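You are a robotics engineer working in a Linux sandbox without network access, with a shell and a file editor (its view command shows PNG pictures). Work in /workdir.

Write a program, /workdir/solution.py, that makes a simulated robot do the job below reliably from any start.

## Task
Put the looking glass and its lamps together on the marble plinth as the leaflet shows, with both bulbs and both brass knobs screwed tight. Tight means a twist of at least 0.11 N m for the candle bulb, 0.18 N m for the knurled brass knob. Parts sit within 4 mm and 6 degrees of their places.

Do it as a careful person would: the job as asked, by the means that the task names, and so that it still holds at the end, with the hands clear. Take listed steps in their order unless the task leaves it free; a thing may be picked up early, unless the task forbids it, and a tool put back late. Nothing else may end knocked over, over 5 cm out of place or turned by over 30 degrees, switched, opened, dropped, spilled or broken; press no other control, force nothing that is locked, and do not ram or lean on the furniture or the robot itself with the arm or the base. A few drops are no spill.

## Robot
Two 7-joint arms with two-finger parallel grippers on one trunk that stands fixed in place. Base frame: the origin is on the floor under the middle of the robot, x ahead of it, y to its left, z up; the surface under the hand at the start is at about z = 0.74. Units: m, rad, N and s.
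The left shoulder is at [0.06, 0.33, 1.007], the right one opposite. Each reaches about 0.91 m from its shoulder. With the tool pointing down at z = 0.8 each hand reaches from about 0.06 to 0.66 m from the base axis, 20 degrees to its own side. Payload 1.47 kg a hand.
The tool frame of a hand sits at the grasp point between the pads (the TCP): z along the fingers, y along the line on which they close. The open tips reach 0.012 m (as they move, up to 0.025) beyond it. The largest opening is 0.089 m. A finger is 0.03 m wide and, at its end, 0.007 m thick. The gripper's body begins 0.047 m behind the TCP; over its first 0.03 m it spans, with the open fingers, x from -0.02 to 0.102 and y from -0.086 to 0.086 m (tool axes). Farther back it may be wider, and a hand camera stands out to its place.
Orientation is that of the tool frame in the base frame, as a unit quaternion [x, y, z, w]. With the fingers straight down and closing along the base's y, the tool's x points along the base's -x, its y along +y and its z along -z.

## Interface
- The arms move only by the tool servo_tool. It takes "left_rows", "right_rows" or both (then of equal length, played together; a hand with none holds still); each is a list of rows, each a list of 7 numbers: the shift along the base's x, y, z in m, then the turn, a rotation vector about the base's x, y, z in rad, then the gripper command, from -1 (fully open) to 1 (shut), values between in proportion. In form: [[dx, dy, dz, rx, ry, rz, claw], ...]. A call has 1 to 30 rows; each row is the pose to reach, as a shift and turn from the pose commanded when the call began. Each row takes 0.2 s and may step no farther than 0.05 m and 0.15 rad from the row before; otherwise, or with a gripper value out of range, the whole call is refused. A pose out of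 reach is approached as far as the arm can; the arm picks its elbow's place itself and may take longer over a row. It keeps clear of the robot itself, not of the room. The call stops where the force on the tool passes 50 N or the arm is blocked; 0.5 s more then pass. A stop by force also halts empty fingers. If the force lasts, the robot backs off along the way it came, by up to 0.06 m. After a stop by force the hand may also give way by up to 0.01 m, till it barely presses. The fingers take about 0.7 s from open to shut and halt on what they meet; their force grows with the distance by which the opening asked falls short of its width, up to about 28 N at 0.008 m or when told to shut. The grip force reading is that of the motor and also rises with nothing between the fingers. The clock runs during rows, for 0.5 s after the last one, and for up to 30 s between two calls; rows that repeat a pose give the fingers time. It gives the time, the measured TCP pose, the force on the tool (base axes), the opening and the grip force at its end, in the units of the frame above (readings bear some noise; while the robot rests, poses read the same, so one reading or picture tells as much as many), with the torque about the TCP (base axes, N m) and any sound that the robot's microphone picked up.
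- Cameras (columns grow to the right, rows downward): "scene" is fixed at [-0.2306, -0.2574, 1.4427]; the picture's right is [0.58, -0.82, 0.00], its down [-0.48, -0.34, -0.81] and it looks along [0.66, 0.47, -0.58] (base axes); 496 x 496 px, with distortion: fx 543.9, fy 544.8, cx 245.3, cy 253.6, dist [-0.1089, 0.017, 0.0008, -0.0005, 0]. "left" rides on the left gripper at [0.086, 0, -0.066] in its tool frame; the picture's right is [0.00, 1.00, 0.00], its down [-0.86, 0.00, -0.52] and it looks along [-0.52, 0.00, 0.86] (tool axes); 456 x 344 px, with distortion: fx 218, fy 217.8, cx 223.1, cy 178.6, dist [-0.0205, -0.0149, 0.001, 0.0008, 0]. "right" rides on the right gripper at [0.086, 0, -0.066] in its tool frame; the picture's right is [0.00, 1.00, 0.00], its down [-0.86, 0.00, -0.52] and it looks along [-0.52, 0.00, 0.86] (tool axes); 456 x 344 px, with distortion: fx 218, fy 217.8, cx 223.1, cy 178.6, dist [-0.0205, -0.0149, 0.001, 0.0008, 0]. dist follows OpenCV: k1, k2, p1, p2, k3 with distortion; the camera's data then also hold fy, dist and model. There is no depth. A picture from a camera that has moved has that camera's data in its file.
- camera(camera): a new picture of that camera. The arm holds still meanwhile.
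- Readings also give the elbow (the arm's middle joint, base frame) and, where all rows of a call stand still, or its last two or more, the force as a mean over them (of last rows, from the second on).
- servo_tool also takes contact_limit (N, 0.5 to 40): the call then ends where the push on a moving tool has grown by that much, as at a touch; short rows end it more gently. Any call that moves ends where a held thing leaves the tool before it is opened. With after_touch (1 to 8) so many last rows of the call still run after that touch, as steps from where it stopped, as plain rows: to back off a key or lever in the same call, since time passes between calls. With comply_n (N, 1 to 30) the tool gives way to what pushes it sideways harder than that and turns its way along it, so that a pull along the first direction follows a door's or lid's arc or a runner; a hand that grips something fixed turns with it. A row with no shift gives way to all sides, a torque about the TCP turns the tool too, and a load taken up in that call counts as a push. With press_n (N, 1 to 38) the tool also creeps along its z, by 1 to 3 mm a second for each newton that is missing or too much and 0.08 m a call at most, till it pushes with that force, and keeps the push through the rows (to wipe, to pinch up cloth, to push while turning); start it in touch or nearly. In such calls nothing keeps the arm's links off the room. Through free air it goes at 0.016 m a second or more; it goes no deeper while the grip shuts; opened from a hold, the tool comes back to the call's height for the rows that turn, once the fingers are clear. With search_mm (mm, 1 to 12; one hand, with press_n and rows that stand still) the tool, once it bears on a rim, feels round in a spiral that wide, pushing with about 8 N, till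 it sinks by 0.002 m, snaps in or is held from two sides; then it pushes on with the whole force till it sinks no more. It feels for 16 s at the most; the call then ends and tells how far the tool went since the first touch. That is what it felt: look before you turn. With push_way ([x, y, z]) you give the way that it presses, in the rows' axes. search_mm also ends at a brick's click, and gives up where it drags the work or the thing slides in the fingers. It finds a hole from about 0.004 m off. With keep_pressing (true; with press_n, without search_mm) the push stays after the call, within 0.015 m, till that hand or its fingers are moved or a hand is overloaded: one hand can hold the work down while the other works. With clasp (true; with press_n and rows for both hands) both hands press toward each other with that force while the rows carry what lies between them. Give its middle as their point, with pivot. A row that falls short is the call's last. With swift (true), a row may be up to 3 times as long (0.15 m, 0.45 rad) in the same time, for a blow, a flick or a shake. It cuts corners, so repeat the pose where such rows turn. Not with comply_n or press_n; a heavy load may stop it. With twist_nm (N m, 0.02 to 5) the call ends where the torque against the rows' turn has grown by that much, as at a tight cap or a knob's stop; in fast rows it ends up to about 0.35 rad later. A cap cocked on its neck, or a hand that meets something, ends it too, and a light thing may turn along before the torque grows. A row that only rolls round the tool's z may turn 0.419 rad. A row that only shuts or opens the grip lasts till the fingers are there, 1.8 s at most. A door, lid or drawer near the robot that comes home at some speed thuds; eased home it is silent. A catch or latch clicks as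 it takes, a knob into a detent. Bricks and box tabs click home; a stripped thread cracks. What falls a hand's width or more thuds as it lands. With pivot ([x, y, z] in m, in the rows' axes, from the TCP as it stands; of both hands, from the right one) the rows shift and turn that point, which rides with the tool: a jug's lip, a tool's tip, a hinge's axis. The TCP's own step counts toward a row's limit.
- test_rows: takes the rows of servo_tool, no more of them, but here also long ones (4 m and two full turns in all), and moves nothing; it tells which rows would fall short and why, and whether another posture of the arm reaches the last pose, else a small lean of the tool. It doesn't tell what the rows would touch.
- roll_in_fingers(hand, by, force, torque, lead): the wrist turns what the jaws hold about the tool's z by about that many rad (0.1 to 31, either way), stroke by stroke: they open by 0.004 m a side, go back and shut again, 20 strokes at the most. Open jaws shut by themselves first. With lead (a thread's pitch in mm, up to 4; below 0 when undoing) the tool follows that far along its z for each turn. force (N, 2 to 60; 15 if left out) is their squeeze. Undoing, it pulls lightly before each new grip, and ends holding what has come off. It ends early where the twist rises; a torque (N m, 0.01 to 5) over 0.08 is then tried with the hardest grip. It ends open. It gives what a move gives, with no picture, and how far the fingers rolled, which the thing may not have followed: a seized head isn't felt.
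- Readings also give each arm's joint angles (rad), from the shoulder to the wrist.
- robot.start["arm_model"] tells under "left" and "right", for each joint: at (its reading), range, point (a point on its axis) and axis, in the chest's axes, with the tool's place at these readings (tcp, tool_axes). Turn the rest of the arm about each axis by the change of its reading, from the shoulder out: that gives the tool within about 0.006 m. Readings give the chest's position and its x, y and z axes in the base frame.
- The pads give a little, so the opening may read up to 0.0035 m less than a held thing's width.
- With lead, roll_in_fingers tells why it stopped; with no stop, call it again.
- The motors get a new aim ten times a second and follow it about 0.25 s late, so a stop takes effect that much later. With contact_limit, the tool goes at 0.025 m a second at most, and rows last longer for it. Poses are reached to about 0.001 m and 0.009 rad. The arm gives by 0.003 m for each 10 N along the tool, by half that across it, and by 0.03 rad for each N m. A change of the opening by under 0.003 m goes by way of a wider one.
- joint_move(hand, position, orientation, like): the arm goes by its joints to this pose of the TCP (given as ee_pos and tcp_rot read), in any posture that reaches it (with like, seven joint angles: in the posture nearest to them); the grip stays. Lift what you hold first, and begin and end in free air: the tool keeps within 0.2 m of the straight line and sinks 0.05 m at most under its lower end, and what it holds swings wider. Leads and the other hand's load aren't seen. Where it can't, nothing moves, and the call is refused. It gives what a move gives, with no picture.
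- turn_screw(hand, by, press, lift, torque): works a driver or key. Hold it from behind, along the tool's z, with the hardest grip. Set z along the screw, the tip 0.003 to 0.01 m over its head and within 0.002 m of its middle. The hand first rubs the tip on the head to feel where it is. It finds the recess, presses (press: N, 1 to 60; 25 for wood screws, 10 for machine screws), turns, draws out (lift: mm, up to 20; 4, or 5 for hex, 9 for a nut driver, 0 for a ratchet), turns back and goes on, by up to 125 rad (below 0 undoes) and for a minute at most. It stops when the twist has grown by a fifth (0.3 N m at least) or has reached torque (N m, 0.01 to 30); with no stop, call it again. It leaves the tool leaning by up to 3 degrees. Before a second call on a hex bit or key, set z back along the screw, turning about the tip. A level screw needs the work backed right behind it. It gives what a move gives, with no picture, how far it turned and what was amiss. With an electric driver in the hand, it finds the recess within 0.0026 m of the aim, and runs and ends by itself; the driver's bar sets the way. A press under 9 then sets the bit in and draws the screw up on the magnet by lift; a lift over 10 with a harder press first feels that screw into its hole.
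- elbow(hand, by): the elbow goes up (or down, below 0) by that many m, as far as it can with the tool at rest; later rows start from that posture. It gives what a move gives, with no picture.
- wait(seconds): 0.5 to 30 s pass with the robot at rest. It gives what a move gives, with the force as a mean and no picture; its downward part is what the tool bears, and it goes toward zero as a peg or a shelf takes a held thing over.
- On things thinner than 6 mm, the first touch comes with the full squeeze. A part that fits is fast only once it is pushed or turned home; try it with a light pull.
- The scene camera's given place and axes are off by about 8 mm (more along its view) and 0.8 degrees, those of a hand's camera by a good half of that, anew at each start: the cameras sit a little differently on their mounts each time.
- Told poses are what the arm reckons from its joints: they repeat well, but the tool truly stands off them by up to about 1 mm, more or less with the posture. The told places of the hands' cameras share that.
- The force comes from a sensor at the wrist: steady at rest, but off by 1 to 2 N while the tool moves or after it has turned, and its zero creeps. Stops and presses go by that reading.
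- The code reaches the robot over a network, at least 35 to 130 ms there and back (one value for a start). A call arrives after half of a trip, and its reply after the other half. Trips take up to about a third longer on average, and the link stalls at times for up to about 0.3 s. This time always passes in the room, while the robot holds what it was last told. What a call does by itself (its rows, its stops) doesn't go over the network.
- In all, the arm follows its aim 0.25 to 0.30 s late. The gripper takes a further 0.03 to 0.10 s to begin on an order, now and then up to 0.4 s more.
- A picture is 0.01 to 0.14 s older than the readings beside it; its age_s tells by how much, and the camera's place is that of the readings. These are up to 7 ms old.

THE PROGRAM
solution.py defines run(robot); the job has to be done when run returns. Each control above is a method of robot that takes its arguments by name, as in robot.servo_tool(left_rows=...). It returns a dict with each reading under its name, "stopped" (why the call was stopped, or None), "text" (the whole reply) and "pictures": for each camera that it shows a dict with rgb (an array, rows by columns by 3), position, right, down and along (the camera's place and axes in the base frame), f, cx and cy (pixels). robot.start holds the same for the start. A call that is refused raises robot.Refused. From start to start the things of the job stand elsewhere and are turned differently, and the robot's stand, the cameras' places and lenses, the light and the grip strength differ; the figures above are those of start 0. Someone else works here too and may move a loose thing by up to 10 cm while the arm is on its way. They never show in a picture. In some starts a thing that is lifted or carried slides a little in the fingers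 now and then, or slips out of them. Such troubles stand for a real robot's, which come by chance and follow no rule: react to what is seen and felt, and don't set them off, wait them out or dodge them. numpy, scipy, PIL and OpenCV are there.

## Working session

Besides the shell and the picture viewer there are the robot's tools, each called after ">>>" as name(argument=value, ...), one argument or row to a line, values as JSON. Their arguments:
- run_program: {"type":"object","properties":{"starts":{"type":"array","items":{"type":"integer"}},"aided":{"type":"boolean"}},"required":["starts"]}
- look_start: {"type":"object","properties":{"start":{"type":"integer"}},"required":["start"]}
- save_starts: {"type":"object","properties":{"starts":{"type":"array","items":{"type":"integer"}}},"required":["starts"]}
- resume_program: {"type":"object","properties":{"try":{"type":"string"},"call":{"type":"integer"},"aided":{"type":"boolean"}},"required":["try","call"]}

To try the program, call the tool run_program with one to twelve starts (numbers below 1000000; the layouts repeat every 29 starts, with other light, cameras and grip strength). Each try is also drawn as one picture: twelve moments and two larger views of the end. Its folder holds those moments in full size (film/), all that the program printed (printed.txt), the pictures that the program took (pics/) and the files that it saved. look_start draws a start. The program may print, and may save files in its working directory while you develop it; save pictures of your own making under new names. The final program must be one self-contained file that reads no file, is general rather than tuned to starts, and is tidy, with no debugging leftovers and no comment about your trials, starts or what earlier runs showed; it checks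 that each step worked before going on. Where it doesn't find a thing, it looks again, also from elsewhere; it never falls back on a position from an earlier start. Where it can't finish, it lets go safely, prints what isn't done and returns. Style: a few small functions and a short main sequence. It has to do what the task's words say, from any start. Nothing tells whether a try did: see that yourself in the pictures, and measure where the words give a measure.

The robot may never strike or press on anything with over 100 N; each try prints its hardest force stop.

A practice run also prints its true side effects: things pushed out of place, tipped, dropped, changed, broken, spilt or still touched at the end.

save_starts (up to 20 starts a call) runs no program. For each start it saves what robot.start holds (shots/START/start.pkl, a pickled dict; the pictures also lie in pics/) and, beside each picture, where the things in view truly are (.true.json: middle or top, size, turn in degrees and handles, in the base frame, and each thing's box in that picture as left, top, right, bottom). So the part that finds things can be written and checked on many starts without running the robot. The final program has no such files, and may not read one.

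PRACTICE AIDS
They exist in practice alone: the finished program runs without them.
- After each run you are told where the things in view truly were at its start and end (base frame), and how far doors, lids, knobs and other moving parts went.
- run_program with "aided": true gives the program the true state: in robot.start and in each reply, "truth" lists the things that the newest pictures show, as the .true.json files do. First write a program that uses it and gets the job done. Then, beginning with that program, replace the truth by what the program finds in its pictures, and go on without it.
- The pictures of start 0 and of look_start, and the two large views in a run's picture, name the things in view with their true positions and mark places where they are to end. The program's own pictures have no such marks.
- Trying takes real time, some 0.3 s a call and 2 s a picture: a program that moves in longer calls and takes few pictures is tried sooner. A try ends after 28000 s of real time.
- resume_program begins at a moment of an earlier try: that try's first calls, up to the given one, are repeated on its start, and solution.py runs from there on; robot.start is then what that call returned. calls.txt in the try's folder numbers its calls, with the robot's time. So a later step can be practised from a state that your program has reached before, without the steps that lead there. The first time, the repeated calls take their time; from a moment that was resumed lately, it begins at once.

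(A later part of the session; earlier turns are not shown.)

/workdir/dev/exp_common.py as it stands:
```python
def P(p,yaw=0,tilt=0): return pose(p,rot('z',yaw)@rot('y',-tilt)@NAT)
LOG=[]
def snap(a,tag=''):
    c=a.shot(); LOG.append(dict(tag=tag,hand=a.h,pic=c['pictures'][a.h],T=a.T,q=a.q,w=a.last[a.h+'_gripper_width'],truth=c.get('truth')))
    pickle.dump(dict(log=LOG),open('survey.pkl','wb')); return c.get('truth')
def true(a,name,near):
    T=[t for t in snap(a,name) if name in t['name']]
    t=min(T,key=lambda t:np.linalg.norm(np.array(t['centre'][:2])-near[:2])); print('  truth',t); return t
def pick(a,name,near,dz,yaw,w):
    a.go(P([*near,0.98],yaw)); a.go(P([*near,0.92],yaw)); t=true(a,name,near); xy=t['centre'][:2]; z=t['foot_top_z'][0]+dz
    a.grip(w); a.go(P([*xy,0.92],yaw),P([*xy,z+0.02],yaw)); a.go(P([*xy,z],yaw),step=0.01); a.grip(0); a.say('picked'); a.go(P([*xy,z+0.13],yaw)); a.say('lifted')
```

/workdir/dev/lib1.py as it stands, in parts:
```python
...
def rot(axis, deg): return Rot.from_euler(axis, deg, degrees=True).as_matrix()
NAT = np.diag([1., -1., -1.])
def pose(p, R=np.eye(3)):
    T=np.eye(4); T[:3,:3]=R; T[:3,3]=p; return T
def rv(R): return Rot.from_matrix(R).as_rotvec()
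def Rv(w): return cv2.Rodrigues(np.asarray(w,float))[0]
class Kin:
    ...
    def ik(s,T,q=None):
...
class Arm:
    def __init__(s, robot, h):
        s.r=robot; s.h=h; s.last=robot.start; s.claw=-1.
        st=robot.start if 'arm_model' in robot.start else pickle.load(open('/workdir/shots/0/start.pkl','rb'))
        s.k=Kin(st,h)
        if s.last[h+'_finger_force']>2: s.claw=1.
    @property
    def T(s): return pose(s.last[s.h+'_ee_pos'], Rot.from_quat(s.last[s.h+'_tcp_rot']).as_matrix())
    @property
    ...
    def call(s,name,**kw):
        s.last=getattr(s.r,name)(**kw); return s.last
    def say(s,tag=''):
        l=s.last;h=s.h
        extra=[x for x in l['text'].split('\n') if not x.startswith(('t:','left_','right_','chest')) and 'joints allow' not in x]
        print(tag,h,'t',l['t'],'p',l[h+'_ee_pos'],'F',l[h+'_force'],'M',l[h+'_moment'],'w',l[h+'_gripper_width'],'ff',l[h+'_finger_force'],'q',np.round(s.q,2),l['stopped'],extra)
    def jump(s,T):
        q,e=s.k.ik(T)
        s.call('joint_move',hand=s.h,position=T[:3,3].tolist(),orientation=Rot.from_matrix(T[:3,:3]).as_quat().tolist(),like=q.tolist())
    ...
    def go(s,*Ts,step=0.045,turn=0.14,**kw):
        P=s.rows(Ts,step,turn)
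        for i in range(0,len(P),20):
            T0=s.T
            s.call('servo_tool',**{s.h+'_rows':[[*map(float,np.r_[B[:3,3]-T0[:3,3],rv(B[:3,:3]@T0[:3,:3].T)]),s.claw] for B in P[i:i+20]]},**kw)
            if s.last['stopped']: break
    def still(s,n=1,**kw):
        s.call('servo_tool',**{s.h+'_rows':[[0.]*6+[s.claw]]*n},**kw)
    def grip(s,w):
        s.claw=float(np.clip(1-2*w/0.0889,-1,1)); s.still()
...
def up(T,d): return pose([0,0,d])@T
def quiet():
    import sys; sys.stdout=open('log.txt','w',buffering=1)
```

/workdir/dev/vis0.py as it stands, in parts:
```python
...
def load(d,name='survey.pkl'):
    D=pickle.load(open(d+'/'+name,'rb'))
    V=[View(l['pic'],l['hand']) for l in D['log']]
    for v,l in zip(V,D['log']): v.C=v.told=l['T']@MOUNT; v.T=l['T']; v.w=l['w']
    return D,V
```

```bash
cd /workdir; cat runs/007_start0/log.txt
```

```text
  truth {'name': 'candle bulb', 'centre': [0.546, 0.178, 0.794], 'size': [0.035, 0.035, 0.092], 'yaw': 65.0, 'tilt': 0, 'foot_top_z': [0.748, 0.84]}
picked left t 15.8 p [0.546, 0.1773, 0.8079] F [-0.3, -0.2, -0.3] M [0.02, -0.03, -0.01] w 0.0338 ff 27.9 q [ 0.18  0.36  0.13  2.07 -0.06  0.72  1.92] None []
lifted left t 17.1 p [0.5449, 0.1791, 0.9365] F [-0.2, -0.7, -1.3] M [0.11, -0.02, -0.01] w 0.0338 ff 27.9 q [ 0.17  0.15  0.14  1.95 -0.02  1.04  1.89] None []
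above left t 20.0 p [0.4646, 0.3517, 0.8711] F [0.2, -0.3, -0.5] M [0.04, 0.04, -0.01] w 0.0338 ff 28.3 q [-0.01 -0.07 -0.04  2.42  0.    0.8   1.52] None []
touch left t 22.4 p [0.4649, 0.3515, 0.8589] F [-0.2, -0.2, 0.2] M [0.02, -0.01, -0.02] w 0.0338 ff 27.6 q [-0.01 -0.04 -0.04  2.43  0.    0.76  1.52] stopped in row 9 (left hand): the force on the tool changed by as much as was asked; the commanded pose now lies on the row's line, as far along as the tool got ["stopped in row 9 (left hand): the force on the tool changed by as much as was asked; the commanded pose now lies on the row's line, as far along as the tool got"]
  truth {'name': 'candle bulb', 'centre': [0.465, 0.352, 0.845], 'size': [0.035, 0.035, 0.092], 'yaw': 65.0, 'tilt': 0, 'foot_top_z': [0.799, 0.891]}
roll left t 93.8 p [0.4651, 0.3521, 0.8515] F [-0.1, 0.2, 0.3] M [-0.03, -0.02, 0.0] w 0.0504 ff 0.1 q [-0.   -0.03 -0.05  2.43 -0.01  0.74 -0.58] the twist at the wrist rose to the torque asked for ['fingers rolled: 18.588', 'strokes: 8', 'stopped: the twist at the wrist rose to the torque asked for']
  truth {'name': 'candle bulb', 'centre': [0.465, 0.352, 0.837], 'size': [0.035, 0.035, 0.092], 'yaw': 73.0, 'tilt': 0, 'foot_top_z': [0.791, 0.883]}
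  truth {'name': 'candle bulb', 'centre': [0.465, 0.352, 0.837], 'size': [0.035, 0.035, 0.092], 'yaw': 73.0, 'tilt': 0, 'foot_top_z': [0.791, 0.883]}
  truth {'name': 'candle bulb', 'centre': [0.269, -0.183, 0.786], 'size': [0.035, 0.035, 0.092], 'yaw': -145.0, 'tilt': 0, 'foot_top_z': [0.74, 0.832]}
picked right t 108.8 p [0.2693, -0.1832, 0.8002] F [-0.1, 0.1, 0.5] M [-0.13, -0.04, -0.06] w 0.0346 ff 26.9 q [-0.04 -0.52  0.81  2.96  0.63  0.66  0.17] None []
lifted right t 110.0 p [0.2689, -0.1835, 0.93] F [0.0, 0.1, 0.1] M [-0.16, -0.03, -0.06] w 0.0346 ff 28.0 q [-0.02 -0.89  0.56  2.76  0.46  1.23  0.19] None []
above right t 113.7 p [0.4661, 0.0825, 0.8722] F [-0.3, 0.5, 0.3] M [-0.2, -0.08, -0.04] w 0.0346 ff 28.0 q [ 0.07  0.65  0.9   1.68 -0.56  1.09  1.15] None []
touch right t 115.7 p [0.4661, 0.0832, 0.8648] F [-0.4, 1.4, 0.4] M [0.05, 0.09, 0.0] w 0.0346 ff 27.6 q [ 0.08  0.66  0.89  1.69 -0.57  1.07  1.15] stopped in row 6 (right hand): the force on the tool changed by as much as was asked; the commanded pose now lies on the row's line, as far along as the tool got ["stopped in row 6 (right hand): the force on the tool changed by as much as was asked; the commanded pose now lies on the row's line, as far along as the tool got"]
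  truth {'name': 'candle bulb', 'centre': [0.466, 0.083, 0.851], 'size': [0.035, 0.035, 0.092], 'yaw': -145.0, 'tilt': 0, 'foot_top_z': [0.805, 0.897]}
search right t 122.5 p [0.4656, 0.0837, 0.8591] F [0.3, 1.5, 0.0] M [-0.01, 0.03, -0.01] w 0.0346 ff 28.3 q [ 0.09  0.65  0.87  1.71 -0.57  1.04  1.16] stopped in row 3 (right hand): it sank and bears again, or is held from two sides; the commanded pose is now the measured one ['the right tool went since the first touch: [-0.0002, -0.0002, 0.0]', 'stopped in row 3 (right hand): it sank and bears again, or is held from two sides; the commanded pose is now the measured one']
  truth {'name': 'candle bulb', 'centre': [0.465, 0.084, 0.845], 'size': [0.035, 0.035, 0.092], 'yaw': -146.0, 'tilt': 0, 'foot_top_z': [0.799, 0.891]}
roll right t 186.9 p [0.4653, 0.0847, 0.8523] F [0.1, -0.1, 0.1] M [0.06, 0.04, 0.01] w 0.0504 ff 0.1 q [0.8  0.48 0.   1.73 0.   0.92 2.56] None ['fingers rolled: 17.453', 'strokes: 7']
  truth {'name': 'candle bulb', 'centre': [0.465, 0.084, 0.837], 'size': [0.035, 0.035, 0.092], 'yaw': -66.0, 'tilt': 0, 'foot_top_z': [0.791, 0.883]}
roll right t 210.0 p [0.4656, 0.0835, 0.8527] F [0.5, -0.1, 0.2] M [0.01, 0.09, 0.0] w 0.0504 ff 0.0 q [ 0.62  0.49  0.2   1.73 -0.11  0.93 -0.18] the twist at the wrist rose to the torque asked for ['fingers rolled: 1.187', 'strokes: 3', 'stopped: the twist at the wrist rose to the torque asked for']
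  truth {'name': 'candle bulb', 'centre': [0.465, 0.084, 0.837], 'size': [0.035, 0.035, 0.092], 'yaw': -137.0, 'tilt': 0, 'foot_top_z': [0.791, 0.883]}
  truth {'name': 'candle bulb', 'centre': [0.465, 0.084, 0.837], 'size': [0.035, 0.035, 0.092], 'yaw': -137.0, 'tilt': 0, 'foot_top_z': [0.791, 0.883]}
```

```bash
cd /workdir
sed -i "s/if not x.startswith(('t:','left_','right_','chest'))/if not x.startswith(('t:','left_','right_','chest','stopped'))/; s/l\['stopped'\],extra)/str(l['stopped'])[:75],extra)/" dev/lib1.py
cat dev/lib1.py dev/exp_common.py > solution.py; cat >> solution.py <<'E'
def run(robot):
    quiet()
    L,R=Arm(robot,'left'),Arm(robot,'right')
    R.go(pose([0.36,-0.25,1.08],R.T[:3,:3])); R.jump(P([0.42,-0.48,1.08]))
    L.jump(P([0.465,0.3,1.02],0)); a=L; Y=0.2175
    for near,sy,off in (([0.326,0.123],Y+.135,0),([0.413,0.0],Y-.135,0.002)):
        pick(a,'shade',near,0.105,0,0.075)
        a.go(P([0.465+off,sy,0.99]),P([0.465+off,sy,0.905])); a.go(P([0.465+off,sy,0.902])); a.say('above')
        a.go(P([0.465+off,sy,0.875]),step=0.002,contact_limit=3); a.say('touch'); true(a,'shade',[0.465,sy])
        a.still(3,press_n=8,search_mm=4) if off else a.still(5,press_n=10); a.say('press'); true(a,'shade',[0.465,sy])
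        a.go(up(a.T,0.004),step=0.001,contact_limit=3); a.say('pull'); true(a,'shade',[0.465,sy])
        a.go(up(a.T,-0.008),step=0.001,contact_limit=3)
        a.grip(0.07); a.go(up(a.T,0.08)); true(a,'shade',[0.465,sy])
    for py,my,yaw2,off in ((0.4975,Y+.075,90,0),(0.5675,Y-.075,-90,0.0015)):
        a.go(P([0.40,py,0.98]),P([0.40,py,0.9])); true(a,'post',[0.375,py]); a.grip(0.04); a.go(P([0.40,py,0.79])); a.go(P([0.40,py,0.775]),step=0.01); a.grip(0); a.say('post')
        H=np.array([[0,0,1],[-1,0,0],[0,-1,0.]]).T; H=rot('z',20)@H
        spot=np.array([0.36,0.42,0.748+0.125])-0.017*H[:,2]
        a.go(P([0.40,py,0.95]),pose(spot+[0,0,0.1],H),pose(spot+[0,0,0.008],H)); a.say('turned'); true(a,'post',[0.36,0.42])
        a.go(pose(spot-[0,0,0.005],H),step=0.002,contact_limit=3); a.say('stood'); a.grip(0.05); a.go(a.T@pose([0,0,-0.05])); a.go(up(a.T,0.17)); t=true(a,'post',[0.36,0.42])
        xy=t['centre'][:2]; yaw=t['yaw']+180; yaw=(yaw+180)%360-180
        a.go(P([*xy,1.02],yaw)); t=true(a,'post',[0.36,0.42]); xy=t['centre'][:2]
        a.go(P([*xy,0.95],yaw)); a.go(P([*xy,0.748+0.168],yaw),step=0.01); a.grip(0); a.say('top grasp'); true(a,'post',xy)
        a.go(up(a.T,0.06)); a.go(P([0.36,0.28,0.99],yaw2),P([0.465+off,my,0.99],yaw2),P([0.465+off,my,0.955],yaw2)); a.go(P([0.465+off,my,0.951],yaw2)); a.say('above'); true(a,'post',[0.465,my])
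        a.go(P([0.465+off,my,0.91],yaw2),step=0.002,contact_limit=3); a.say('touch'); true(a,'post',[0.465,my])
        a.still(3,press_n=20,search_mm=4); a.say('search'); true(a,'post',[0.465,my])
        a.go(up(a.T,0.004),step=0.001,contact_limit=3); a.say('pull'); true(a,'post',[0.465,my])
        a.go(up(a.T,-0.008),step=0.001,contact_limit=3)
        a.grip(0.04); a.go(up(a.T,0.1)); true(a,'post',[0.465,my]); a.go(P([0.40,0.45,1.02]))
E
```

```text
(no output)
```

>>> run_program(
  starts=[0],
  aided=true,
)

```text
start 0: the program ran to its end; ended at 190 s after 113 calls; force stops 0; side effects: none; picture: runs/008_start0/film.png
truly, at the start (base frame, m): frosted lamp shade middle [0.326, 0.123, 0.805], turned -113.0 degrees; grooved post middle [0.375, 0.568, 0.758], turned -90.0 degrees; frosted lamp shade middle [0.413, 0.0, 0.805], turned 95.0 degrees; grooved post middle [0.375, 0.498, 0.758], turned -90.0 degrees; two-sided mirror pane middle [0.535, 0.503, 0.823], turned -90.0 degrees; top rail middle [0.36, 0.276, 0.756], turned 102.0 degrees; candle bulb middle [0.546, 0.178, 0.794], turned 65.0 degrees; knurled brass knob middle [0.391, -0.141, 0.762], turned -78.0 degrees; candle bulb middle [0.269, -0.183, 0.786], turned -145.0 degrees; knurled brass knob middle [0.46, -0.083, 0.762], turned -58.0 degrees; marble plinth middle [0.465, 0.218, 0.778], turned -90.0 degrees; green felt board middle [0.405, 0.218, 0.756], turned -90.0 degrees; looking glass leaflet middle [0.719, 0.194, 0.873], turned -96.0 degrees
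truly, at the end (base frame, m): frosted lamp shade middle [0.465, 0.352, 0.838], turned -113.0 degrees; grooved post middle [0.348, 0.135, 0.773], turned 94.0 degrees; frosted lamp shade middle [0.462, 0.062, 0.842], turned 94.0 degrees; grooved post middle [0.473, 0.204, 0.788], turned -178.0 degrees; two-sided mirror pane middle [0.535, 0.503, 0.823], turned -90.0 degrees; top rail middle [0.36, 0.276, 0.756], turned 102.0 degrees; candle bulb middle [0.546, 0.178, 0.794], turned 65.0 degrees; knurled brass knob middle [0.391, -0.141, 0.762], turned -78.0 degrees; candle bulb middle [0.269, -0.183, 0.786], turned -145.0 degrees; knurled brass knob middle [0.46, -0.083, 0.762], turned -58.0 degrees; marble plinth middle [0.465, 0.218, 0.778], turned -90.0 degrees; green felt board middle [0.405, 0.218, 0.756], turned -90.0 degrees; pink t-shirt middle [0.684, -0.306, 0.781], its own corners (two of the hem, then the upper outer ends) [[0.765, -0.31, 0.745], [0.679, -0.329, 0.746], [0.663, -0.224, 0.755], [0.742, -0.365, 0.75]], the middle of its top edge [0.589, -0.253, 0.745], 16% lying open; looking glass leaflet middle [0.719, 0.194, 0.873], turned -96.0 degrees; small washing tub middle [0.69, -0.302, 0.785], turned 90.0 degrees
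truly, parts that move: pedal bin lid turns from 0 (shut) to 94 (open) degrees: -0 at the start, -0 to -0 on the way, -0 at the end
```

```bash
cd /workdir; sed "s/'size': \[[^]]*\], //; s/'name': //" runs/008_start0/log.txt
```

```text
  truth {'frosted lamp shade', 'centre': [0.326, 0.123, 0.805], 'yaw': -113.0, 'tilt': 0, 'foot_top_z': [0.748, 0.863]}
picked left t 16.7 p [0.3258, 0.1236, 0.8532] F [-0.3, -0.1, -0.7] M [-0.03, -0.05, -0.01] w 0.054 ff 27.8 q [ 0.27 -0.29  0.4   2.68  0.17  0.73  0.53] None []
lifted left t 18.0 p [0.3258, 0.1235, 0.9819] F [0.4, -0.5, -1.2] M [0.08, 0.06, -0.01] w 0.054 ff 27.9 q [ 0.28 -0.49  0.33  2.44  0.17  1.18  0.51] None []
above left t 21.2 p [0.4653, 0.3517, 0.9023] F [0.1, -0.8, -1.0] M [0.11, 0.02, -0.01] w 0.054 ff 28.2 q [ 0.03 -0.13 -0.08  2.38 -0.02  0.89 -0.04] None []
touch left t 23.9 p [0.4652, 0.3522, 0.8866] F [-0.2, -0.4, 0.4] M [0.04, 0.0, 0.01] w 0.054 ff 27.7 q [ 0.03 -0.1  -0.08  2.4  -0.01  0.84 -0.04] stopped in row 11 (left hand): the force on the tool changed by as much as  []
  truth {'frosted lamp shade', 'centre': [0.465, 0.352, 0.839], 'yaw': -113.0, 'tilt': 1, 'foot_top_z': [0.781, 0.897]}
press left t 25.7 p [0.4654, 0.3531, 0.8862] F [-2.2, 0.3, 9.0] M [-0.21, 0.11, -0.02] w 0.054 ff 27.9 q [ 0.02 -0.1  -0.08  2.4   0.    0.84 -0.06] None []
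  truth {'frosted lamp shade', 'centre': [0.466, 0.353, 0.838], 'yaw': -113.0, 'tilt': 0, 'foot_top_z': [0.781, 0.896]}
pull left t 27.5 p [0.465, 0.3523, 0.8863] F [0.8, 0.6, 2.1] M [0.04, -0.09, 0.02] w 0.054 ff 28.2 q [ 0.03 -0.1  -0.08  2.4  -0.01  0.84 -0.05] None []
  truth {'frosted lamp shade', 'centre': [0.466, 0.352, 0.839], 'yaw': -113.0, 'tilt': 0, 'foot_top_z': [0.781, 0.896]}
  truth {'frosted lamp shade', 'centre': [0.465, 0.352, 0.838], 'yaw': -113.0, 'tilt': 0, 'foot_top_z': [0.781, 0.896]}
  truth {'frosted lamp shade', 'centre': [0.413, 0.0, 0.805], 'yaw': 95.0, 'tilt': 0, 'foot_top_z': [0.748, 0.863]}
picked left t 41.5 p [0.4131, 0.0002, 0.8529] F [-0.2, -0.2, 0.3] M [0.02, -0.02, 0.0] w 0.0536 ff 27.5 q [ 0.37  0.21  0.39  2.15 -0.11  0.79  0.83] None []
lifted left t 42.9 p [0.4129, -0.0007, 0.9828] F [0.1, -0.3, -0.2] M [0.04, 0.02, 0.0] w 0.0536 ff 27.8 q [ 0.36  0.04  0.4   1.96 -0.01  1.15  0.76] None []
above left t 45.6 p [0.4666, 0.0826, 0.9016] F [0.2, 0.0, -0.3] M [-0.01, 0.02, 0.0] w 0.0536 ff 28.3 q [ 0.26  0.1   0.3   2.12 -0.04  0.93  0.58] None []
touch left t 47.7 p [0.4667, 0.0831, 0.8926] F [-1.1, 0.6, 0.0] M [0.09, -0.02, 0.0] w 0.0536 ff 28.3 q [ 0.26  0.11  0.3   2.14 -0.04  0.89  0.58] stopped in row 8 (left hand): the force on the tool changed by as much as w []
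  truth {'frosted lamp shade', 'centre': [0.467, 0.083, 0.845], 'yaw': 95.0, 'tilt': 0, 'foot_top_z': [0.787, 0.903]}
press left t 65.5 p [0.4682, 0.0806, 0.8863] F [-0.5, 7.5, 7.3] M [0.73, -0.13, -0.02] w 0.0536 ff 27.3 q [ 0.27  0.13  0.29  2.13 -0.07  0.88  0.61] None ['the left tool went since the first touch: [0.0011, -0.0019, -0.0001]']
  truth {'frosted lamp shade', 'centre': [0.467, 0.082, 0.839], 'yaw': 98.0, 'tilt': 2, 'foot_top_z': [0.78, 0.898]}
pull left t 67.4 p [0.4677, 0.0806, 0.8862] F [-0.3, 0.6, 0.5] M [0.04, 0.06, -0.01] w 0.0536 ff 28.0 q [ 0.27  0.13  0.3   2.13 -0.07  0.88  0.61] stopped in row 5 (left hand): the force on the tool changed by as much as w []
  truth {'frosted lamp shade', 'centre': [0.467, 0.081, 0.839], 'yaw': 98.0, 'tilt': 2, 'foot_top_z': [0.781, 0.898]}
  truth {'frosted lamp shade', 'centre': [0.466, 0.083, 0.838], 'yaw': 97.0, 'tilt': 0, 'foot_top_z': [0.781, 0.896]}
  truth {'grooved post', 'centre': [0.375, 0.498, 0.758], 'yaw': -90.0, 'tilt': 90, 'foot_top_z': [0.748, 0.768]}
post left t 78.8 p [0.4, 0.4975, 0.775] F [0.1, 0.4, -0.2] M [-0.06, 0.04, 0.02] w 0.0202 ff 27.3 q [-0.11  0.1  -0.34  2.58  0.07  0.46 -0.51] None []
turned left t 84.3 p [0.3541, 0.436, 0.8805] F [0.1, 0.3, -0.6] M [-0.01, -0.01, -0.02] w 0.0202 ff 27.6 q [ 0.9  -1.11 -1.99  2.37  0.27  1.28 -2.21] None []
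  truth {'grooved post', 'centre': [0.36, 0.42, 0.856], 'yaw': -160.0, 'tilt': 0, 'foot_top_z': [0.756, 0.956]}
stood left t 86.4 p [0.3544, 0.4365, 0.8732] F [0.1, 0.2, 0.2] M [-0.01, 0.0, -0.03] w 0.0202 ff 28.4 q [ 0.91 -1.13 -2.01  2.36  0.26  1.27 -2.21] stopped in row 7 (left hand): the force on the tool changed by as much as w []
  truth {'grooved post', 'centre': [0.36, 0.421, 0.848], 'yaw': -160.0, 'tilt': 0, 'foot_top_z': [0.748, 0.948]}
  truth {'grooved post', 'centre': [0.36, 0.421, 0.848], 'yaw': -160.0, 'tilt': 0, 'foot_top_z': [0.748, 0.948]}
top grasp left t 97.6 p [0.3596, 0.4202, 0.916] F [-0.1, 0.1, 0.3] M [-0.01, 0.01, 0.0] w 0.0202 ff 27.6 q [-0.47 -0.49  0.18  2.65  0.1   0.98 -0.02] None []
  truth {'grooved post', 'centre': [0.36, 0.42, 0.848], 'yaw': -160.0, 'tilt': 0, 'foot_top_z': [0.748, 0.948]}
above left t 103.1 p [0.4648, 0.293, 0.9509] F [0.3, 0.1, 0.0] M [-0.02, 0.06, 0.0] w 0.0202 ff 27.1 q [-0.8  -0.3   0.84  2.29  0.25  1.06  1.46] None []
  truth {'grooved post', 'centre': [0.465, 0.294, 0.883], 'yaw': -91.0, 'tilt': 0, 'foot_top_z': [0.783, 0.983]}
touch left t 104.8 p [0.4645, 0.2929, 0.9461] F [-0.2, -0.1, -0.1] M [-0.01, -0.03, 0.0] w 0.0202 ff 28.1 q [-0.8  -0.29  0.84  2.3   0.24  1.04  1.46] stopped in row 5 (left hand): the force on the tool changed by as much as w []
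  truth {'grooved post', 'centre': [0.465, 0.293, 0.878], 'yaw': -91.0, 'tilt': 0, 'foot_top_z': [0.778, 0.978]}
search left t 122.1 p [0.4654, 0.2927, 0.9449] F [0.1, 0.2, 6.9] M [0.08, 0.06, 0.01] w 0.0202 ff 28.2 q [-0.78 -0.28  0.82  2.3   0.24  1.04  1.48] None ['the left tool went since the first touch: [-0.0001, 0.0002, -0.001]']
  truth {'grooved post', 'centre': [0.466, 0.293, 0.878], 'yaw': -90.0, 'tilt': 0, 'foot_top_z': [0.778, 0.978]}
pull left t 123.9 p [0.4642, 0.2917, 0.9451] F [0.6, 0.6, 2.7] M [0.1, -0.2, -0.01] w 0.0202 ff 27.9 q [-0.77 -0.29  0.82  2.31  0.24  1.03  1.47] None []
  truth {'grooved post', 'centre': [0.465, 0.293, 0.878], 'yaw': -90.0, 'tilt': 1, 'foot_top_z': [0.778, 0.978]}
  truth {'grooved post', 'centre': [0.468, 0.202, 0.79], 'yaw': -90.0, 'tilt': 88, 'foot_top_z': [0.777, 0.803]}
  truth {'grooved post', 'centre': [0.375, 0.568, 0.758], 'yaw': -90.0, 'tilt': 90, 'foot_top_z': [0.748, 0.768]}
post left t 137.2 p [0.4, 0.5674, 0.775] F [0.3, 0.0, -0.1] M [0.0, 0.06, 0.0] w 0.0202 ff 27.7 q [-0.64  0.19  0.03  2.45 -0.02  0.5  -0.6 ] None []
turned left t 142.7 p [0.3543, 0.4369, 0.8817] F [0.5, 0.1, 0.0] M [0.06, 0.01, -0.07] w 0.0202 ff 27.8 q [-0.63  0.53 -0.44  2.26  0.99  1.97 -2.94] None []
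  truth {'grooved post', 'centre': [0.36, 0.42, 0.856], 'yaw': -160.0, 'tilt': 0, 'foot_top_z': [0.756, 0.956]}
stood left t 144.8 p [0.3535, 0.4354, 0.8731] F [0.5, -0.3, 0.6] M [0.05, 0.0, -0.03] w 0.0202 ff 28.3 q [-0.63  0.55 -0.43  2.26  1.    1.96 -2.96] stopped in row 6 (left hand): the force on the tool changed by as much as w []
  truth {'grooved post', 'centre': [0.359, 0.419, 0.848], 'yaw': -160.0, 'tilt': 0, 'foot_top_z': [0.748, 0.948]}
  truth {'grooved post', 'centre': [0.359, 0.419, 0.848], 'yaw': -160.0, 'tilt': 0, 'foot_top_z': [0.748, 0.948]}
top grasp left t 156.3 p [0.3593, 0.4188, 0.9164] F [0.6, -0.3, 0.4] M [0.05, 0.1, 0.02] w 0.0202 ff 27.7 q [-0.98 -0.61  0.65  2.63  0.41  1.05 -0.28] None []
  truth {'grooved post', 'centre': [0.359, 0.419, 0.848], 'yaw': -160.0, 'tilt': 0, 'foot_top_z': [0.748, 0.948]}
above left t 162.8 p [0.4685, 0.1415, 0.9541] F [-2.6, 2.0, 26.8] M [0.05, 0.46, 0.01] w 0.0202 ff 28.2 q [-0.38 -0.08  0.79  2.14  0.07  1.05 -1.19] None []
  truth {'grooved post', 'centre': [0.468, 0.142, 0.901], 'yaw': 90.0, 'tilt': 0, 'foot_top_z': [0.801, 1.001]}
touch left t 164.0 p [0.4691, 0.1399, 0.9549] F [0.0, 0.0, 1.5] M [-0.07, 0.12, -0.01] w 0.0202 ff 27.6 q [-0.37 -0.08  0.78  2.14  0.07  1.05 -1.19] stopped in row 2 (left hand): the force on the tool changed by as much as w []
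  truth {'grooved post', 'centre': [0.469, 0.141, 0.902], 'yaw': 90.0, 'tilt': 0, 'foot_top_z': [0.802, 1.002]}
search left t 181.2 p [0.475, 0.1352, 0.9509] F [1.2, 2.6, 5.7] M [0.15, -0.12, 0.01] w 0.0202 ff 28.5 q [-0.34  0.    0.78  2.08 -0.02  1.09 -1.11] None ['the left tool went since the first touch: [0.0061, -0.0054, -0.0036]']
  truth {'grooved post', 'centre': [0.474, 0.138, 0.898], 'yaw': 90.0, 'tilt': 2, 'foot_top_z': [0.798, 0.999]}
pull left t 183.0 p [0.4745, 0.1347, 0.9511] F [0.4, 0.1, 0.8] M [0.04, -0.04, 0.0] w 0.0202 ff 27.9 q [-0.34  0.    0.78  2.08 -0.    1.09 -1.12] None []
  truth {'grooved post', 'centre': [0.473, 0.137, 0.898], 'yaw': 90.0, 'tilt': 2, 'foot_top_z': [0.798, 0.999]}
  truth {'grooved post', 'centre': [0.473, 0.204, 0.788], 'yaw': -178.0, 'tilt': 90, 'foot_top_z': [0.778, 0.798]}
```

```bash
cd /workdir
cat > dev/t7.py <<'E'
from vis0 import *
D=pickle.load(open('runs/008_start0/survey.pkl','rb'))
for l in D['log']:
    if l['tag']=='post' and l['T'][2,2]<-.9 and l['w']<.03: print(l['T'][:3,3],(l['T']@[0,0,.168,1])[:3],l['T'][:2,2])
E
python dev/t7.py | head -6; sed -n 60,75p runs/008_start0/calls.txt | tr '\n' ';'
```

```text
[0.3596 0.4202 0.916 ] [0.3592 0.4205 0.748 ] [-0.0023  0.0016]
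[0.4648 0.293  0.9509] [0.4653 0.2935 0.7829] [0.0028 0.0028]
[0.4645 0.2929 0.9461] [0.4652 0.2931 0.7781] [0.0042 0.0014]
[0.4654 0.2927 0.9449] [0.4663 0.2927 0.7769] [0.0057 0.    ]
[0.4642 0.2917 0.9451] [0.4659 0.2924 0.7771] [0.0099 0.0042]
[0.3593 0.4188 0.9164] [0.359  0.4184 0.7484] [-0.0016 -0.0023]
60 94.9 s servo_tool;61 96.3 s servo_tool;62 97.6 s servo_tool;63 97.7 s camera;64 98.8 s servo_tool;65 102.2 s servo_tool;66 103.1 s servo_tool;67 103.2 s camera;68 104.8 s servo_tool;69 104.9 s camera;70 122.1 s servo_tool;71 122.2 s camera;72 123.9 s servo_tool;73 124.0 s camera;74 125.5 s servo_tool;75 126.5 s servo_tool;
```

```bash
cd /workdir; cat dev/lib1.py dev/exp_common.py > solution.py; cat >> solution.py <<'E'
def run(robot):
    quiet()
    a=Arm(robot,'left'); Y=0.2175
    G=pose([0,0,.168],rot('z',90)@NAT)
    def foot(tag):
        F=a.T@np.linalg.inv(G); print(tag,((F[:3,3]-[.465,Y+.075,.778])*1000).round(1),(F[:2,2]*1000).round(0),a.last['left_force'],a.last['left_moment'],a.last['t'],round(time.time()%1000),bool(a.last['stopped']))
    for k in range(3): a.go(pose([.465,Y+.075,.783])@G); foot('aim')
    d=np.array([-1,-1,0])/2**.5
    for e in ([0,0],[1.5,1.5],[-1.5,-1.5],[1.5,-1.5]):
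        H=np.array([.465+e[0]/1000,Y+.075+e[1]/1000,.778]); print('--',e)
        def at(s,z,th): return pose(H+d*s/1000+[0,0,z/1000],Rv(np.cross([0,0,1],d)*np.radians(th)))@G
        a.go(at(-3,5,8)); a.go(at(-3,3.5,8)); foot('over')
        a.go(at(-3,-3,8),step=0.001,contact_limit=2); foot('touch'); z=((a.T@np.linalg.inv(G))[2,3]-.778)*1000
        a.go(at(4,z,8),step=0.002); foot('slid')
        a.go(at(4,z-1.5,3),at(3,z-3,0),step=0.003,contact_limit=10); foot('straight')
        a.go(at(0,-6,0),at(0,-12,0),step=0.002,contact_limit=8); foot('down')
        if e[1]!=-1.5 or e[0]<0: a.go(at(0,5,0),step=0.004,contact_limit=10); foot('out')
    a.go(pose([.465,Y+.075,.766])@G); foot('centred')
    a.go(pose([.465,Y+.075,.745])@G,step=0.002,contact_limit=4); foot('bottom'); true(a,'post',[0.465,Y+.075])
    a.still(8,press_n=20); foot('press'); a.say(); true(a,'post',[0.465,Y+.075])
    a.go(up(a.T,0.010),step=0.001,contact_limit=6); foot('pull'); true(a,'post',[0.465,Y+.075])
    a.go(up(a.T,-0.010),step=0.001,contact_limit=4); foot('down')
    a.grip(0.04); a.go(up(a.T,0.1)); true(a,'post',[0.465,Y+.075])
E
```

```text
(no output)
```

>>> resume_program(
  try="008_start0",
  call=66,
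  aided=true,
)

```text
start 0: the program ran to its end; ended at 162 s after 41 calls; force stops 0; side effects: none; picture: runs/009_start0/film.png
truly, at the start (base frame, m): frosted lamp shade middle [0.326, 0.123, 0.805], turned -113.0 degrees; grooved post middle [0.375, 0.568, 0.758], turned -90.0 degrees; frosted lamp shade middle [0.413, 0.0, 0.805], turned 95.0 degrees; grooved post middle [0.375, 0.498, 0.758], turned -90.0 degrees; two-sided mirror pane middle [0.535, 0.503, 0.823], turned -90.0 degrees; top rail middle [0.36, 0.276, 0.756], turned 102.0 degrees; candle bulb middle [0.546, 0.178, 0.794], turned 65.0 degrees; knurled brass knob middle [0.391, -0.141, 0.762], turned -78.0 degrees; candle bulb middle [0.269, -0.183, 0.786], turned -145.0 degrees; knurled brass knob middle [0.46, -0.083, 0.762], turned -58.0 degrees; marble plinth middle [0.465, 0.218, 0.778], turned -90.0 degrees; green felt board middle [0.405, 0.218, 0.756], turned -90.0 degrees; looking glass leaflet middle [0.719, 0.194, 0.873], turned -96.0 degrees
truly, at the end (base frame, m): frosted lamp shade middle [0.465, 0.352, 0.838], turned -113.0 degrees; grooved post middle [0.375, 0.568, 0.758], turned -90.0 degrees; frosted lamp shade middle [0.466, 0.083, 0.838], turned 97.0 degrees; grooved post middle [0.465, 0.292, 0.856], turned -90.0 degrees; two-sided mirror pane middle [0.535, 0.503, 0.823], turned -90.0 degrees; top rail middle [0.36, 0.276, 0.756], turned 102.0 degrees; candle bulb middle [0.546, 0.178, 0.794], turned 65.0 degrees; knurled brass knob middle [0.391, -0.141, 0.762], turned -78.0 degrees; candle bulb middle [0.269, -0.183, 0.786], turned -145.0 degrees; knurled brass knob middle [0.46, -0.083, 0.762], turned -58.0 degrees; marble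 plinth middle [0.465, 0.218, 0.778], turned -90.0 degrees; green felt board middle [0.405, 0.218, 0.756], turned -90.0 degrees; looking glass leaflet middle [0.719, 0.194, 0.873], turned -96.0 degrees; pink t-shirt middle [0.684, -0.306, 0.781], its own corners (two of the hem, then the upper outer ends) [[0.765, -0.31, 0.745], [0.679, -0.329, 0.746], [0.663, -0.224, 0.755], [0.742, -0.365, 0.75]], the middle of its top edge [0.589, -0.253, 0.745], 16% lying open; small washing tub middle [0.69, -0.302, 0.785], turned 90.0 degrees
```

```bash
cd /workdir; sed "s/'size': \[[^]]*\], //; s/'name': //" runs/009*/log.txt
```

```text
aim [-0.4 -0.9  4.9] [4. 4.] [0.2, -0.7, -0.3] [0.09, 0.05, 0.0] 104.0 161 False
aim [-0.   0.5  5.7] [-6. -3.] [0.0, -0.2, -0.1] [0.01, 0.01, 0.0] 104.8 162 False
aim [ 0.7 -1.1  4.6] [3. 3.] [0.0, -0.3, -0.4] [0.04, 0.0, -0.01] 105.6 163 False
-- [0, 0]
over [2.  1.6 4.5] [ -99. -102.] [0.6, -0.1, -0.1] [0.0, 0.1, 0.01] 107.5 166 False
touch [2.2 1.7 0.2] [-102. -101.] [-0.3, -0.3, 0.2] [0.02, -0.05, 0.01] 109.6 169 True
slid [-0.7 -2.5  0.8] [-104.  -96.] [0.6, 0.9, 1.3] [0.27, -0.22, 0.0] 111.0 174 False
straight [-2.1 -3.4 -0.8] [-1.  4.] [1.2, 0.5, 4.4] [-0.01, -0.39, 0.03] 113.5 180 False
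down [ -1.6  -1.2 -13.8] [7. 7.] [1.4, -1.2, -0.3] [-0.09, -0.05, -0.01] 115.8 184 False
out [-1.9  1.2  3.9] [ 6. -6.] [0.0, 0.3, -0.5] [-0.05, 0.01, -0.01] 117.4 189 False
-- [1.5, 1.5]
over [3.4 2.7 3.7] [-94. -95.] [-0.1, 0.0, -0.6] [-0.01, -0.01, -0.01] 119.2 191 False
touch [3.1 3.9 0.4] [ -97. -100.] [-0.4, 0.1, 0.3] [0.01, -0.07, -0.01] 121.0 194 True
slid [-1.1 -0.6  0.2] [-100. -100.] [0.8, 0.7, -0.9] [-0.04, -0.13, -0.01] 122.5 197 False
straight [-0.3 -1.2 -2.5] [-1.  4.] [-0.1, 0.3, -0.4] [0.05, 0.02, 0.01] 124.9 202 False
down [  0.2   1.  -12.1] [ 6. -0.] [-0.9, -0.7, 0.1] [-0.1, -0.03, 0.0] 127.0 208 False
out [2.5 2.5 5. ] [-3. -6.] [0.9, -0.5, -0.9] [0.07, 0.14, 0.0] 128.7 213 False
-- [-1.5, -1.5]
over [ 1.  -0.5  3.8] [-96. -96.] [0.1, -0.2, -0.6] [0.03, 0.0, 0.01] 130.4 216 False
touch [ 0.6  0.9 -2.6] [-103.  -97.] [0.2, 1.2, 0.0] [0.12, 0.14, 0.03] 132.6 219 False
slid [-1.7 -3.5 -3.1] [-110. -105.] [3.3, 1.6, -1.8] [0.29, -0.3, -0.01] 134.0 223 False
straight [-2.7 -4.9 -4.2] [-0.  6.] [2.3, 0.8, 1.3] [0.04, -0.38, 0.01] 136.4 230 False
down [ -2.4  -3.6 -12.2] [ 1. 13.] [2.5, -1.4, 1.2] [-0.34, -0.24, 0.03] 138.3 235 False
out [-4.8  0.9  4. ] [ 14. -11.] [0.1, 0.1, -0.9] [-0.01, 0.04, -0.01] 139.9 239 False
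-- [1.5, -1.5]
over [ 4.3 -0.   3.9] [-100.  -97.] [0.2, 0.0, -0.9] [0.0, 0.02, 0.0] 141.8 243 False
touch [4.5 1.  0.1] [-103. -100.] [-0.1, -0.1, 0.3] [0.02, 0.0, -0.01] 143.6 245 True
slid [-2.  -3.2  0.9] [ -92. -106.] [0.8, 0.9, 1.1] [0.15, -0.04, 0.0] 145.3 248 False
straight [-0.9 -4.6 -4.1] [-4.  7.] [-0.8, 0.1, -0.4] [-0.02, -0.13, 0.0] 147.7 252 False
down [  0.5  -1.9 -10.9] [4. 1.] [-0.7, -0.5, -0.5] [-0.12, 0.14, 0.01] 149.8 256 False
centred [  0.9  -0.6 -12. ] [0. 3.] [-0.8, -1.5, 0.4] [-0.24, 0.12, 0.0] 150.6 258 False
bottom [  0.6   0.2 -22. ] [-1. -1.] [-0.2, -0.7, 0.3] [-0.04, 0.03, 0.01] 152.7 261 True
  truth {'grooved post', 'centre': [0.465, 0.293, 0.856], 'yaw': -90.0, 'tilt': 0, 'foot_top_z': [0.756, 0.956]}
press [  2.2   0.2 -21.8] [ 0. -3.] [-4.0, -0.4, 19.9] [-0.08, 0.45, 0.01] 155.1 269 False
 left t 155.1 p [0.4672, 0.2922, 0.9242] F [-4.0, -0.4, 19.9] M [-0.08, 0.45, 0.01] w 0.0202 ff 27.3 q [-0.82 -0.23  0.87  2.33  0.21  0.98  1.49] None []
  truth {'grooved post', 'centre': [0.467, 0.293, 0.856], 'yaw': -90.0, 'tilt': 1, 'foot_top_z': [0.756, 0.956]}
pull [  1.2   0.1 -22.1] [-4. -1.] [-0.1, -0.5, 0.1] [-0.03, -0.12, 0.0] 158.1 277 False
  truth {'grooved post', 'centre': [0.466, 0.293, 0.856], 'yaw': -90.0, 'tilt': 0, 'foot_top_z': [0.756, 0.956]}
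down [  0.9   0.1 -22.1] [-1. -1.] [0.0, -0.3, 0.3] [-0.09, 0.01, 0.0] 159.7 282 True
  truth {'grooved post', 'centre': [0.465, 0.292, 0.856], 'yaw': -90.0, 'tilt': 0, 'foot_top_z': [0.756, 0.956]}
```

```bash
cd /workdir
python - <<'E'
s=open('dev/lib1.py').read()
a=s.index("    def jump(s,T):"); b=s.index("    def still(s")
s=s[:a]+'''    def jump(s,T,q=None):
        if q is None: q,e=s.k.ik(T)
        s.call('joint_move',hand=s.h,position=T[:3,3].tolist(),orientation=Rot.from_matrix(T[:3,:3]).as_quat().tolist(),like=list(map(float,q))); s.aim=T
    def rows(s,Ts,step=0.045,turn=0.14):
        A=s.aim; out=[]
        for B in Ts:
            d=B[:3,3]-A[:3,3]; w=rv(B[:3,:3]@A[:3,:3].T)
            n=int(max(np.linalg.norm(d)/step,np.linalg.norm(w)/turn))+1
            out+=[pose(A[:3,3]+d*f,Rv(w*f)@A[:3,:3]) for f in np.arange(1,n+1)/n]; A=B
        return out
    def go(s,*Ts,step=0.045,turn=0.14,**kw):
        P=s.rows(Ts,step,turn)
        for i in range(0,len(P),30):
            T0=s.aim; Q=P[i:i+30]
            s.call('servo_tool',**{s.h+'_rows':[[*map(float,np.r_[B[:3,3]-T0[:3,3],rv(B[:3,:3]@T0[:3,:3].T)]),s.claw] for B in Q]},**kw)
            s.aim=Q[-1]
            if s.last['stopped']:
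                import re
                m=re.search(r'row (\\d+)',s.last['stopped'])
                if m and "row's line" in s.last['stopped']:
                    k=int(m[1]); B=Q[k-1]; A=([T0]+Q)[k-1]; d=B[:3,3]-A[:3,3]; f=(s.T[:3,3]-A[:3,3])@d/(d@d+1e-12)
                    s.aim=pose(A[:3,3]+f*d,Rv(rv(B[:3,:3]@A[:3,:3].T)*np.clip(f,0,1))@A[:3,:3])
                else: s.aim=s.T
                break
    def err(s): return (np.r_[s.T[:3,3]-s.aim[:3,3],rv(s.T[:3,:3]@s.aim[:3,:3].T)]*1000).round(1)
'''+s[b:]
s=s.replace("        if s.last[h+'_finger_force']>2: s.claw=1.\n","        if s.last[h+'_finger_force']>2: s.claw=1.\n        s.aim=s.T\n").replace("'q',np.round(s.q,2),","'q',np.round(s.q,2),'err',s.err(),")
open('dev/lib1.py','w').write(s)
E
cat dev/lib1.py dev/exp_common.py > solution.py; cat >> solution.py <<'E'
def run(robot):
    quiet()
    a=Arm(robot,'left'); Y=0.2175
    G=pose([0,0,.168],rot('z',90)@NAT); O=[.465,Y+.075,.778]
    def foot(tag):
        F=a.T@np.linalg.inv(G); print(tag,((F[:3,3]-O)*1000).round(1),(F[:2,2]*1000).round(0),a.last['left_force'],a.last['left_moment'],'err',a.err(),a.last['t'],round(time.time()%1000),bool(a.last['stopped']))
    a.jump(P([.465,Y+.075,1.03],90)); foot('jump'); a.call('wait',seconds=0.5); foot('wait'); a.still(3); foot('still')
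    a.go(P([.465,Y+.02,.985],90)); foot('look'); a.call('wait',seconds=0.5); foot('wait'); a.still(3); foot('still'); snap(a,'top')
    a.go(P([.465,Y+.075,1.0],90),pose([.465,Y+.075,.756])@G,step=0.02); foot('at'); a.grip(0); foot('grip')
    a.go(up(a.aim,0.008),step=0.001,contact_limit=6); foot('pull'); true(a,'post',[0.465,Y+.075])
    a.go(up(a.aim,-0.012),step=0.001,contact_limit=4); foot('down')
    a.grip(0.04); a.go(up(a.aim,0.1)); foot('up'); a.go(P([0.40,0.45,1.02]))
    py=.5675; my=Y-.075
    a.jump(P([0.40,py,0.98])); a.go(P([0.40,py,0.79])); a.go(P([0.40,py,0.775]),step=0.01); a.grip(0); a.say('post')
    H=np.array([[0,0,1],[-1,0,0],[0,-1,0.]]).T; H=rot('z',20)@H
    spot=np.array([0.36,0.42,0.748+0.125])-0.017*H[:,2]
    a.go(P([0.40,py,0.95]),pose(spot+[0,0,0.1],H),pose(spot+[0,0,0.008],H)); a.say('turned')
    a.go(pose(spot-[0,0,0.005],H),step=0.002,contact_limit=3); a.say('stood'); a.grip(0.05); a.go(a.aim@pose([0,0,-0.05])); a.go(up(a.aim,0.17)); t=true(a,'post',[0.36,0.42])
    xy=t['centre'][:2]; yaw=t['yaw']+180; yaw=(yaw+180)%360-180
    a.jump(P([*xy,1.04],yaw)); t=true(a,'post',[0.36,0.42]); xy=t['centre'][:2]
    a.go(P([*xy,0.95],yaw)); a.go(P([*xy,0.748+0.168],yaw),step=0.01); a.grip(0); a.say('top grasp')
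    a.go(up(a.aim,0.06)); a.go(P([0.36,0.28,0.99],-90),P([0.36,my,0.99],-90),P([0.465,my,0.99],-90))
    G=pose([0,0,.168],rot('z',-90)@NAT); O=H=np.array([.465,my,.778]); d=np.array([-1,1,0])/2**.5
    def at(s,z,th): return pose(H+d*s/1000+[0,0,z/1000],Rv(np.cross([0,0,1],d)*np.radians(th)))@G
    a.go(at(-3,8,8),at(-3,4,8)); foot('over')
    a.go(at(-3,-3,8),step=0.001,contact_limit=2); foot('touch'); z=((a.T@np.linalg.inv(G))[2,3]-H[2])*1000
    a.go(at(4,z,8),at(4,z-1.5,3),at(3,z-3,0),step=0.003,contact_limit=10); foot('straight')
    a.go(at(0,-6,0),at(0,-28,0),step=0.002,contact_limit=6); foot('down')
    a.grip(0.04); a.go(up(a.aim,0.1)); true(a,'post',[0.465,my]); foot('up')
    a.go(P([0.535,0.5025,1.03],-90)); a.go(P([0.535,0.5025,0.95],-90)); true(a,'pane',[.535,.5])
    a.grip(0.025); a.go(P([0.535,0.5025,0.888],-90),step=0.015); a.grip(0); a.say('pane'); snap(a,'pane held')
    a.go(up(a.aim,0.04),step=0.01); a.go(up(a.aim,0.17)); a.say('lifted')
    G=pose([0,0,.14],rot('z',-90)@NAT); O=H=np.array([.465,Y,.934]); d=np.array([-1,0,0.])
    a.go(up(a.aim,0.015),at(0,38,0),at(0,8,0)); foot('over'); true(a,'pane',[.465,Y])
E
```

```text
(no output)
```

>>> resume_program(
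  try="009_start0",
  call=107,
  aided=true,
)

```text
start 0: the program ran to its end; ended at 242 s after 50 calls; force stops 0; side effects: vm glass is still touched; picture: runs/010_start0/film.png
truly, at the start (base frame, m): frosted lamp shade middle [0.326, 0.123, 0.805], turned -113.0 degrees; grooved post middle [0.375, 0.568, 0.758], turned -90.0 degrees; frosted lamp shade middle [0.413, 0.0, 0.805], turned 95.0 degrees; grooved post middle [0.375, 0.498, 0.758], turned -90.0 degrees; two-sided mirror pane middle [0.535, 0.503, 0.823], turned -90.0 degrees; top rail middle [0.36, 0.276, 0.756], turned 102.0 degrees; candle bulb middle [0.546, 0.178, 0.794], turned 65.0 degrees; knurled brass knob middle [0.391, -0.141, 0.762], turned -78.0 degrees; candle bulb middle [0.269, -0.183, 0.786], turned -145.0 degrees; knurled brass knob middle [0.46, -0.083, 0.762], turned -58.0 degrees; marble plinth middle [0.465, 0.218, 0.778], turned -90.0 degrees; green felt board middle [0.405, 0.218, 0.756], turned -90.0 degrees; looking glass leaflet middle [0.719, 0.194, 0.873], turned -96.0 degrees
truly, at the end (base frame, m): frosted lamp shade middle [0.465, 0.352, 0.838], turned -113.0 degrees; grooved post middle [0.466, 0.143, 0.856], turned 90.0 degrees; frosted lamp shade middle [0.466, 0.083, 0.838], turned 97.0 degrees; grooved post middle [0.465, 0.292, 0.856], turned -90.0 degrees; two-sided mirror pane middle [0.465, 0.217, 1.017], turned -90.0 degrees; top rail middle [0.36, 0.276, 0.756], turned 102.0 degrees; candle bulb middle [0.546, 0.178, 0.794], turned 65.0 degrees; knurled brass knob middle [0.391, -0.141, 0.762], turned -78.0 degrees; candle bulb middle [0.269, -0.183, 0.786], turned -145.0 degrees; knurled brass knob middle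 [0.46, -0.083, 0.762], turned -58.0 degrees; marble plinth middle [0.465, 0.218, 0.778], turned -90.0 degrees; green felt board middle [0.405, 0.218, 0.756], turned -90.0 degrees; looking glass leaflet middle [0.719, 0.194, 0.873], turned -96.0 degrees; pink t-shirt middle [0.684, -0.306, 0.781], its own corners (two of the hem, then the upper outer ends) [[0.765, -0.31, 0.745], [0.679, -0.329, 0.746], [0.663, -0.224, 0.755], [0.742, -0.365, 0.75]], the middle of its top edge [0.589, -0.253, 0.745], 16% lying open; small washing tub middle [0.69, -0.302, 0.785], turned 90.0 degrees
truly, parts that move: pedal bin lid turns from 0 (shut) to 94 (open) degrees: -0 at the start, -0 to -0 on the way, -0 at the end
```

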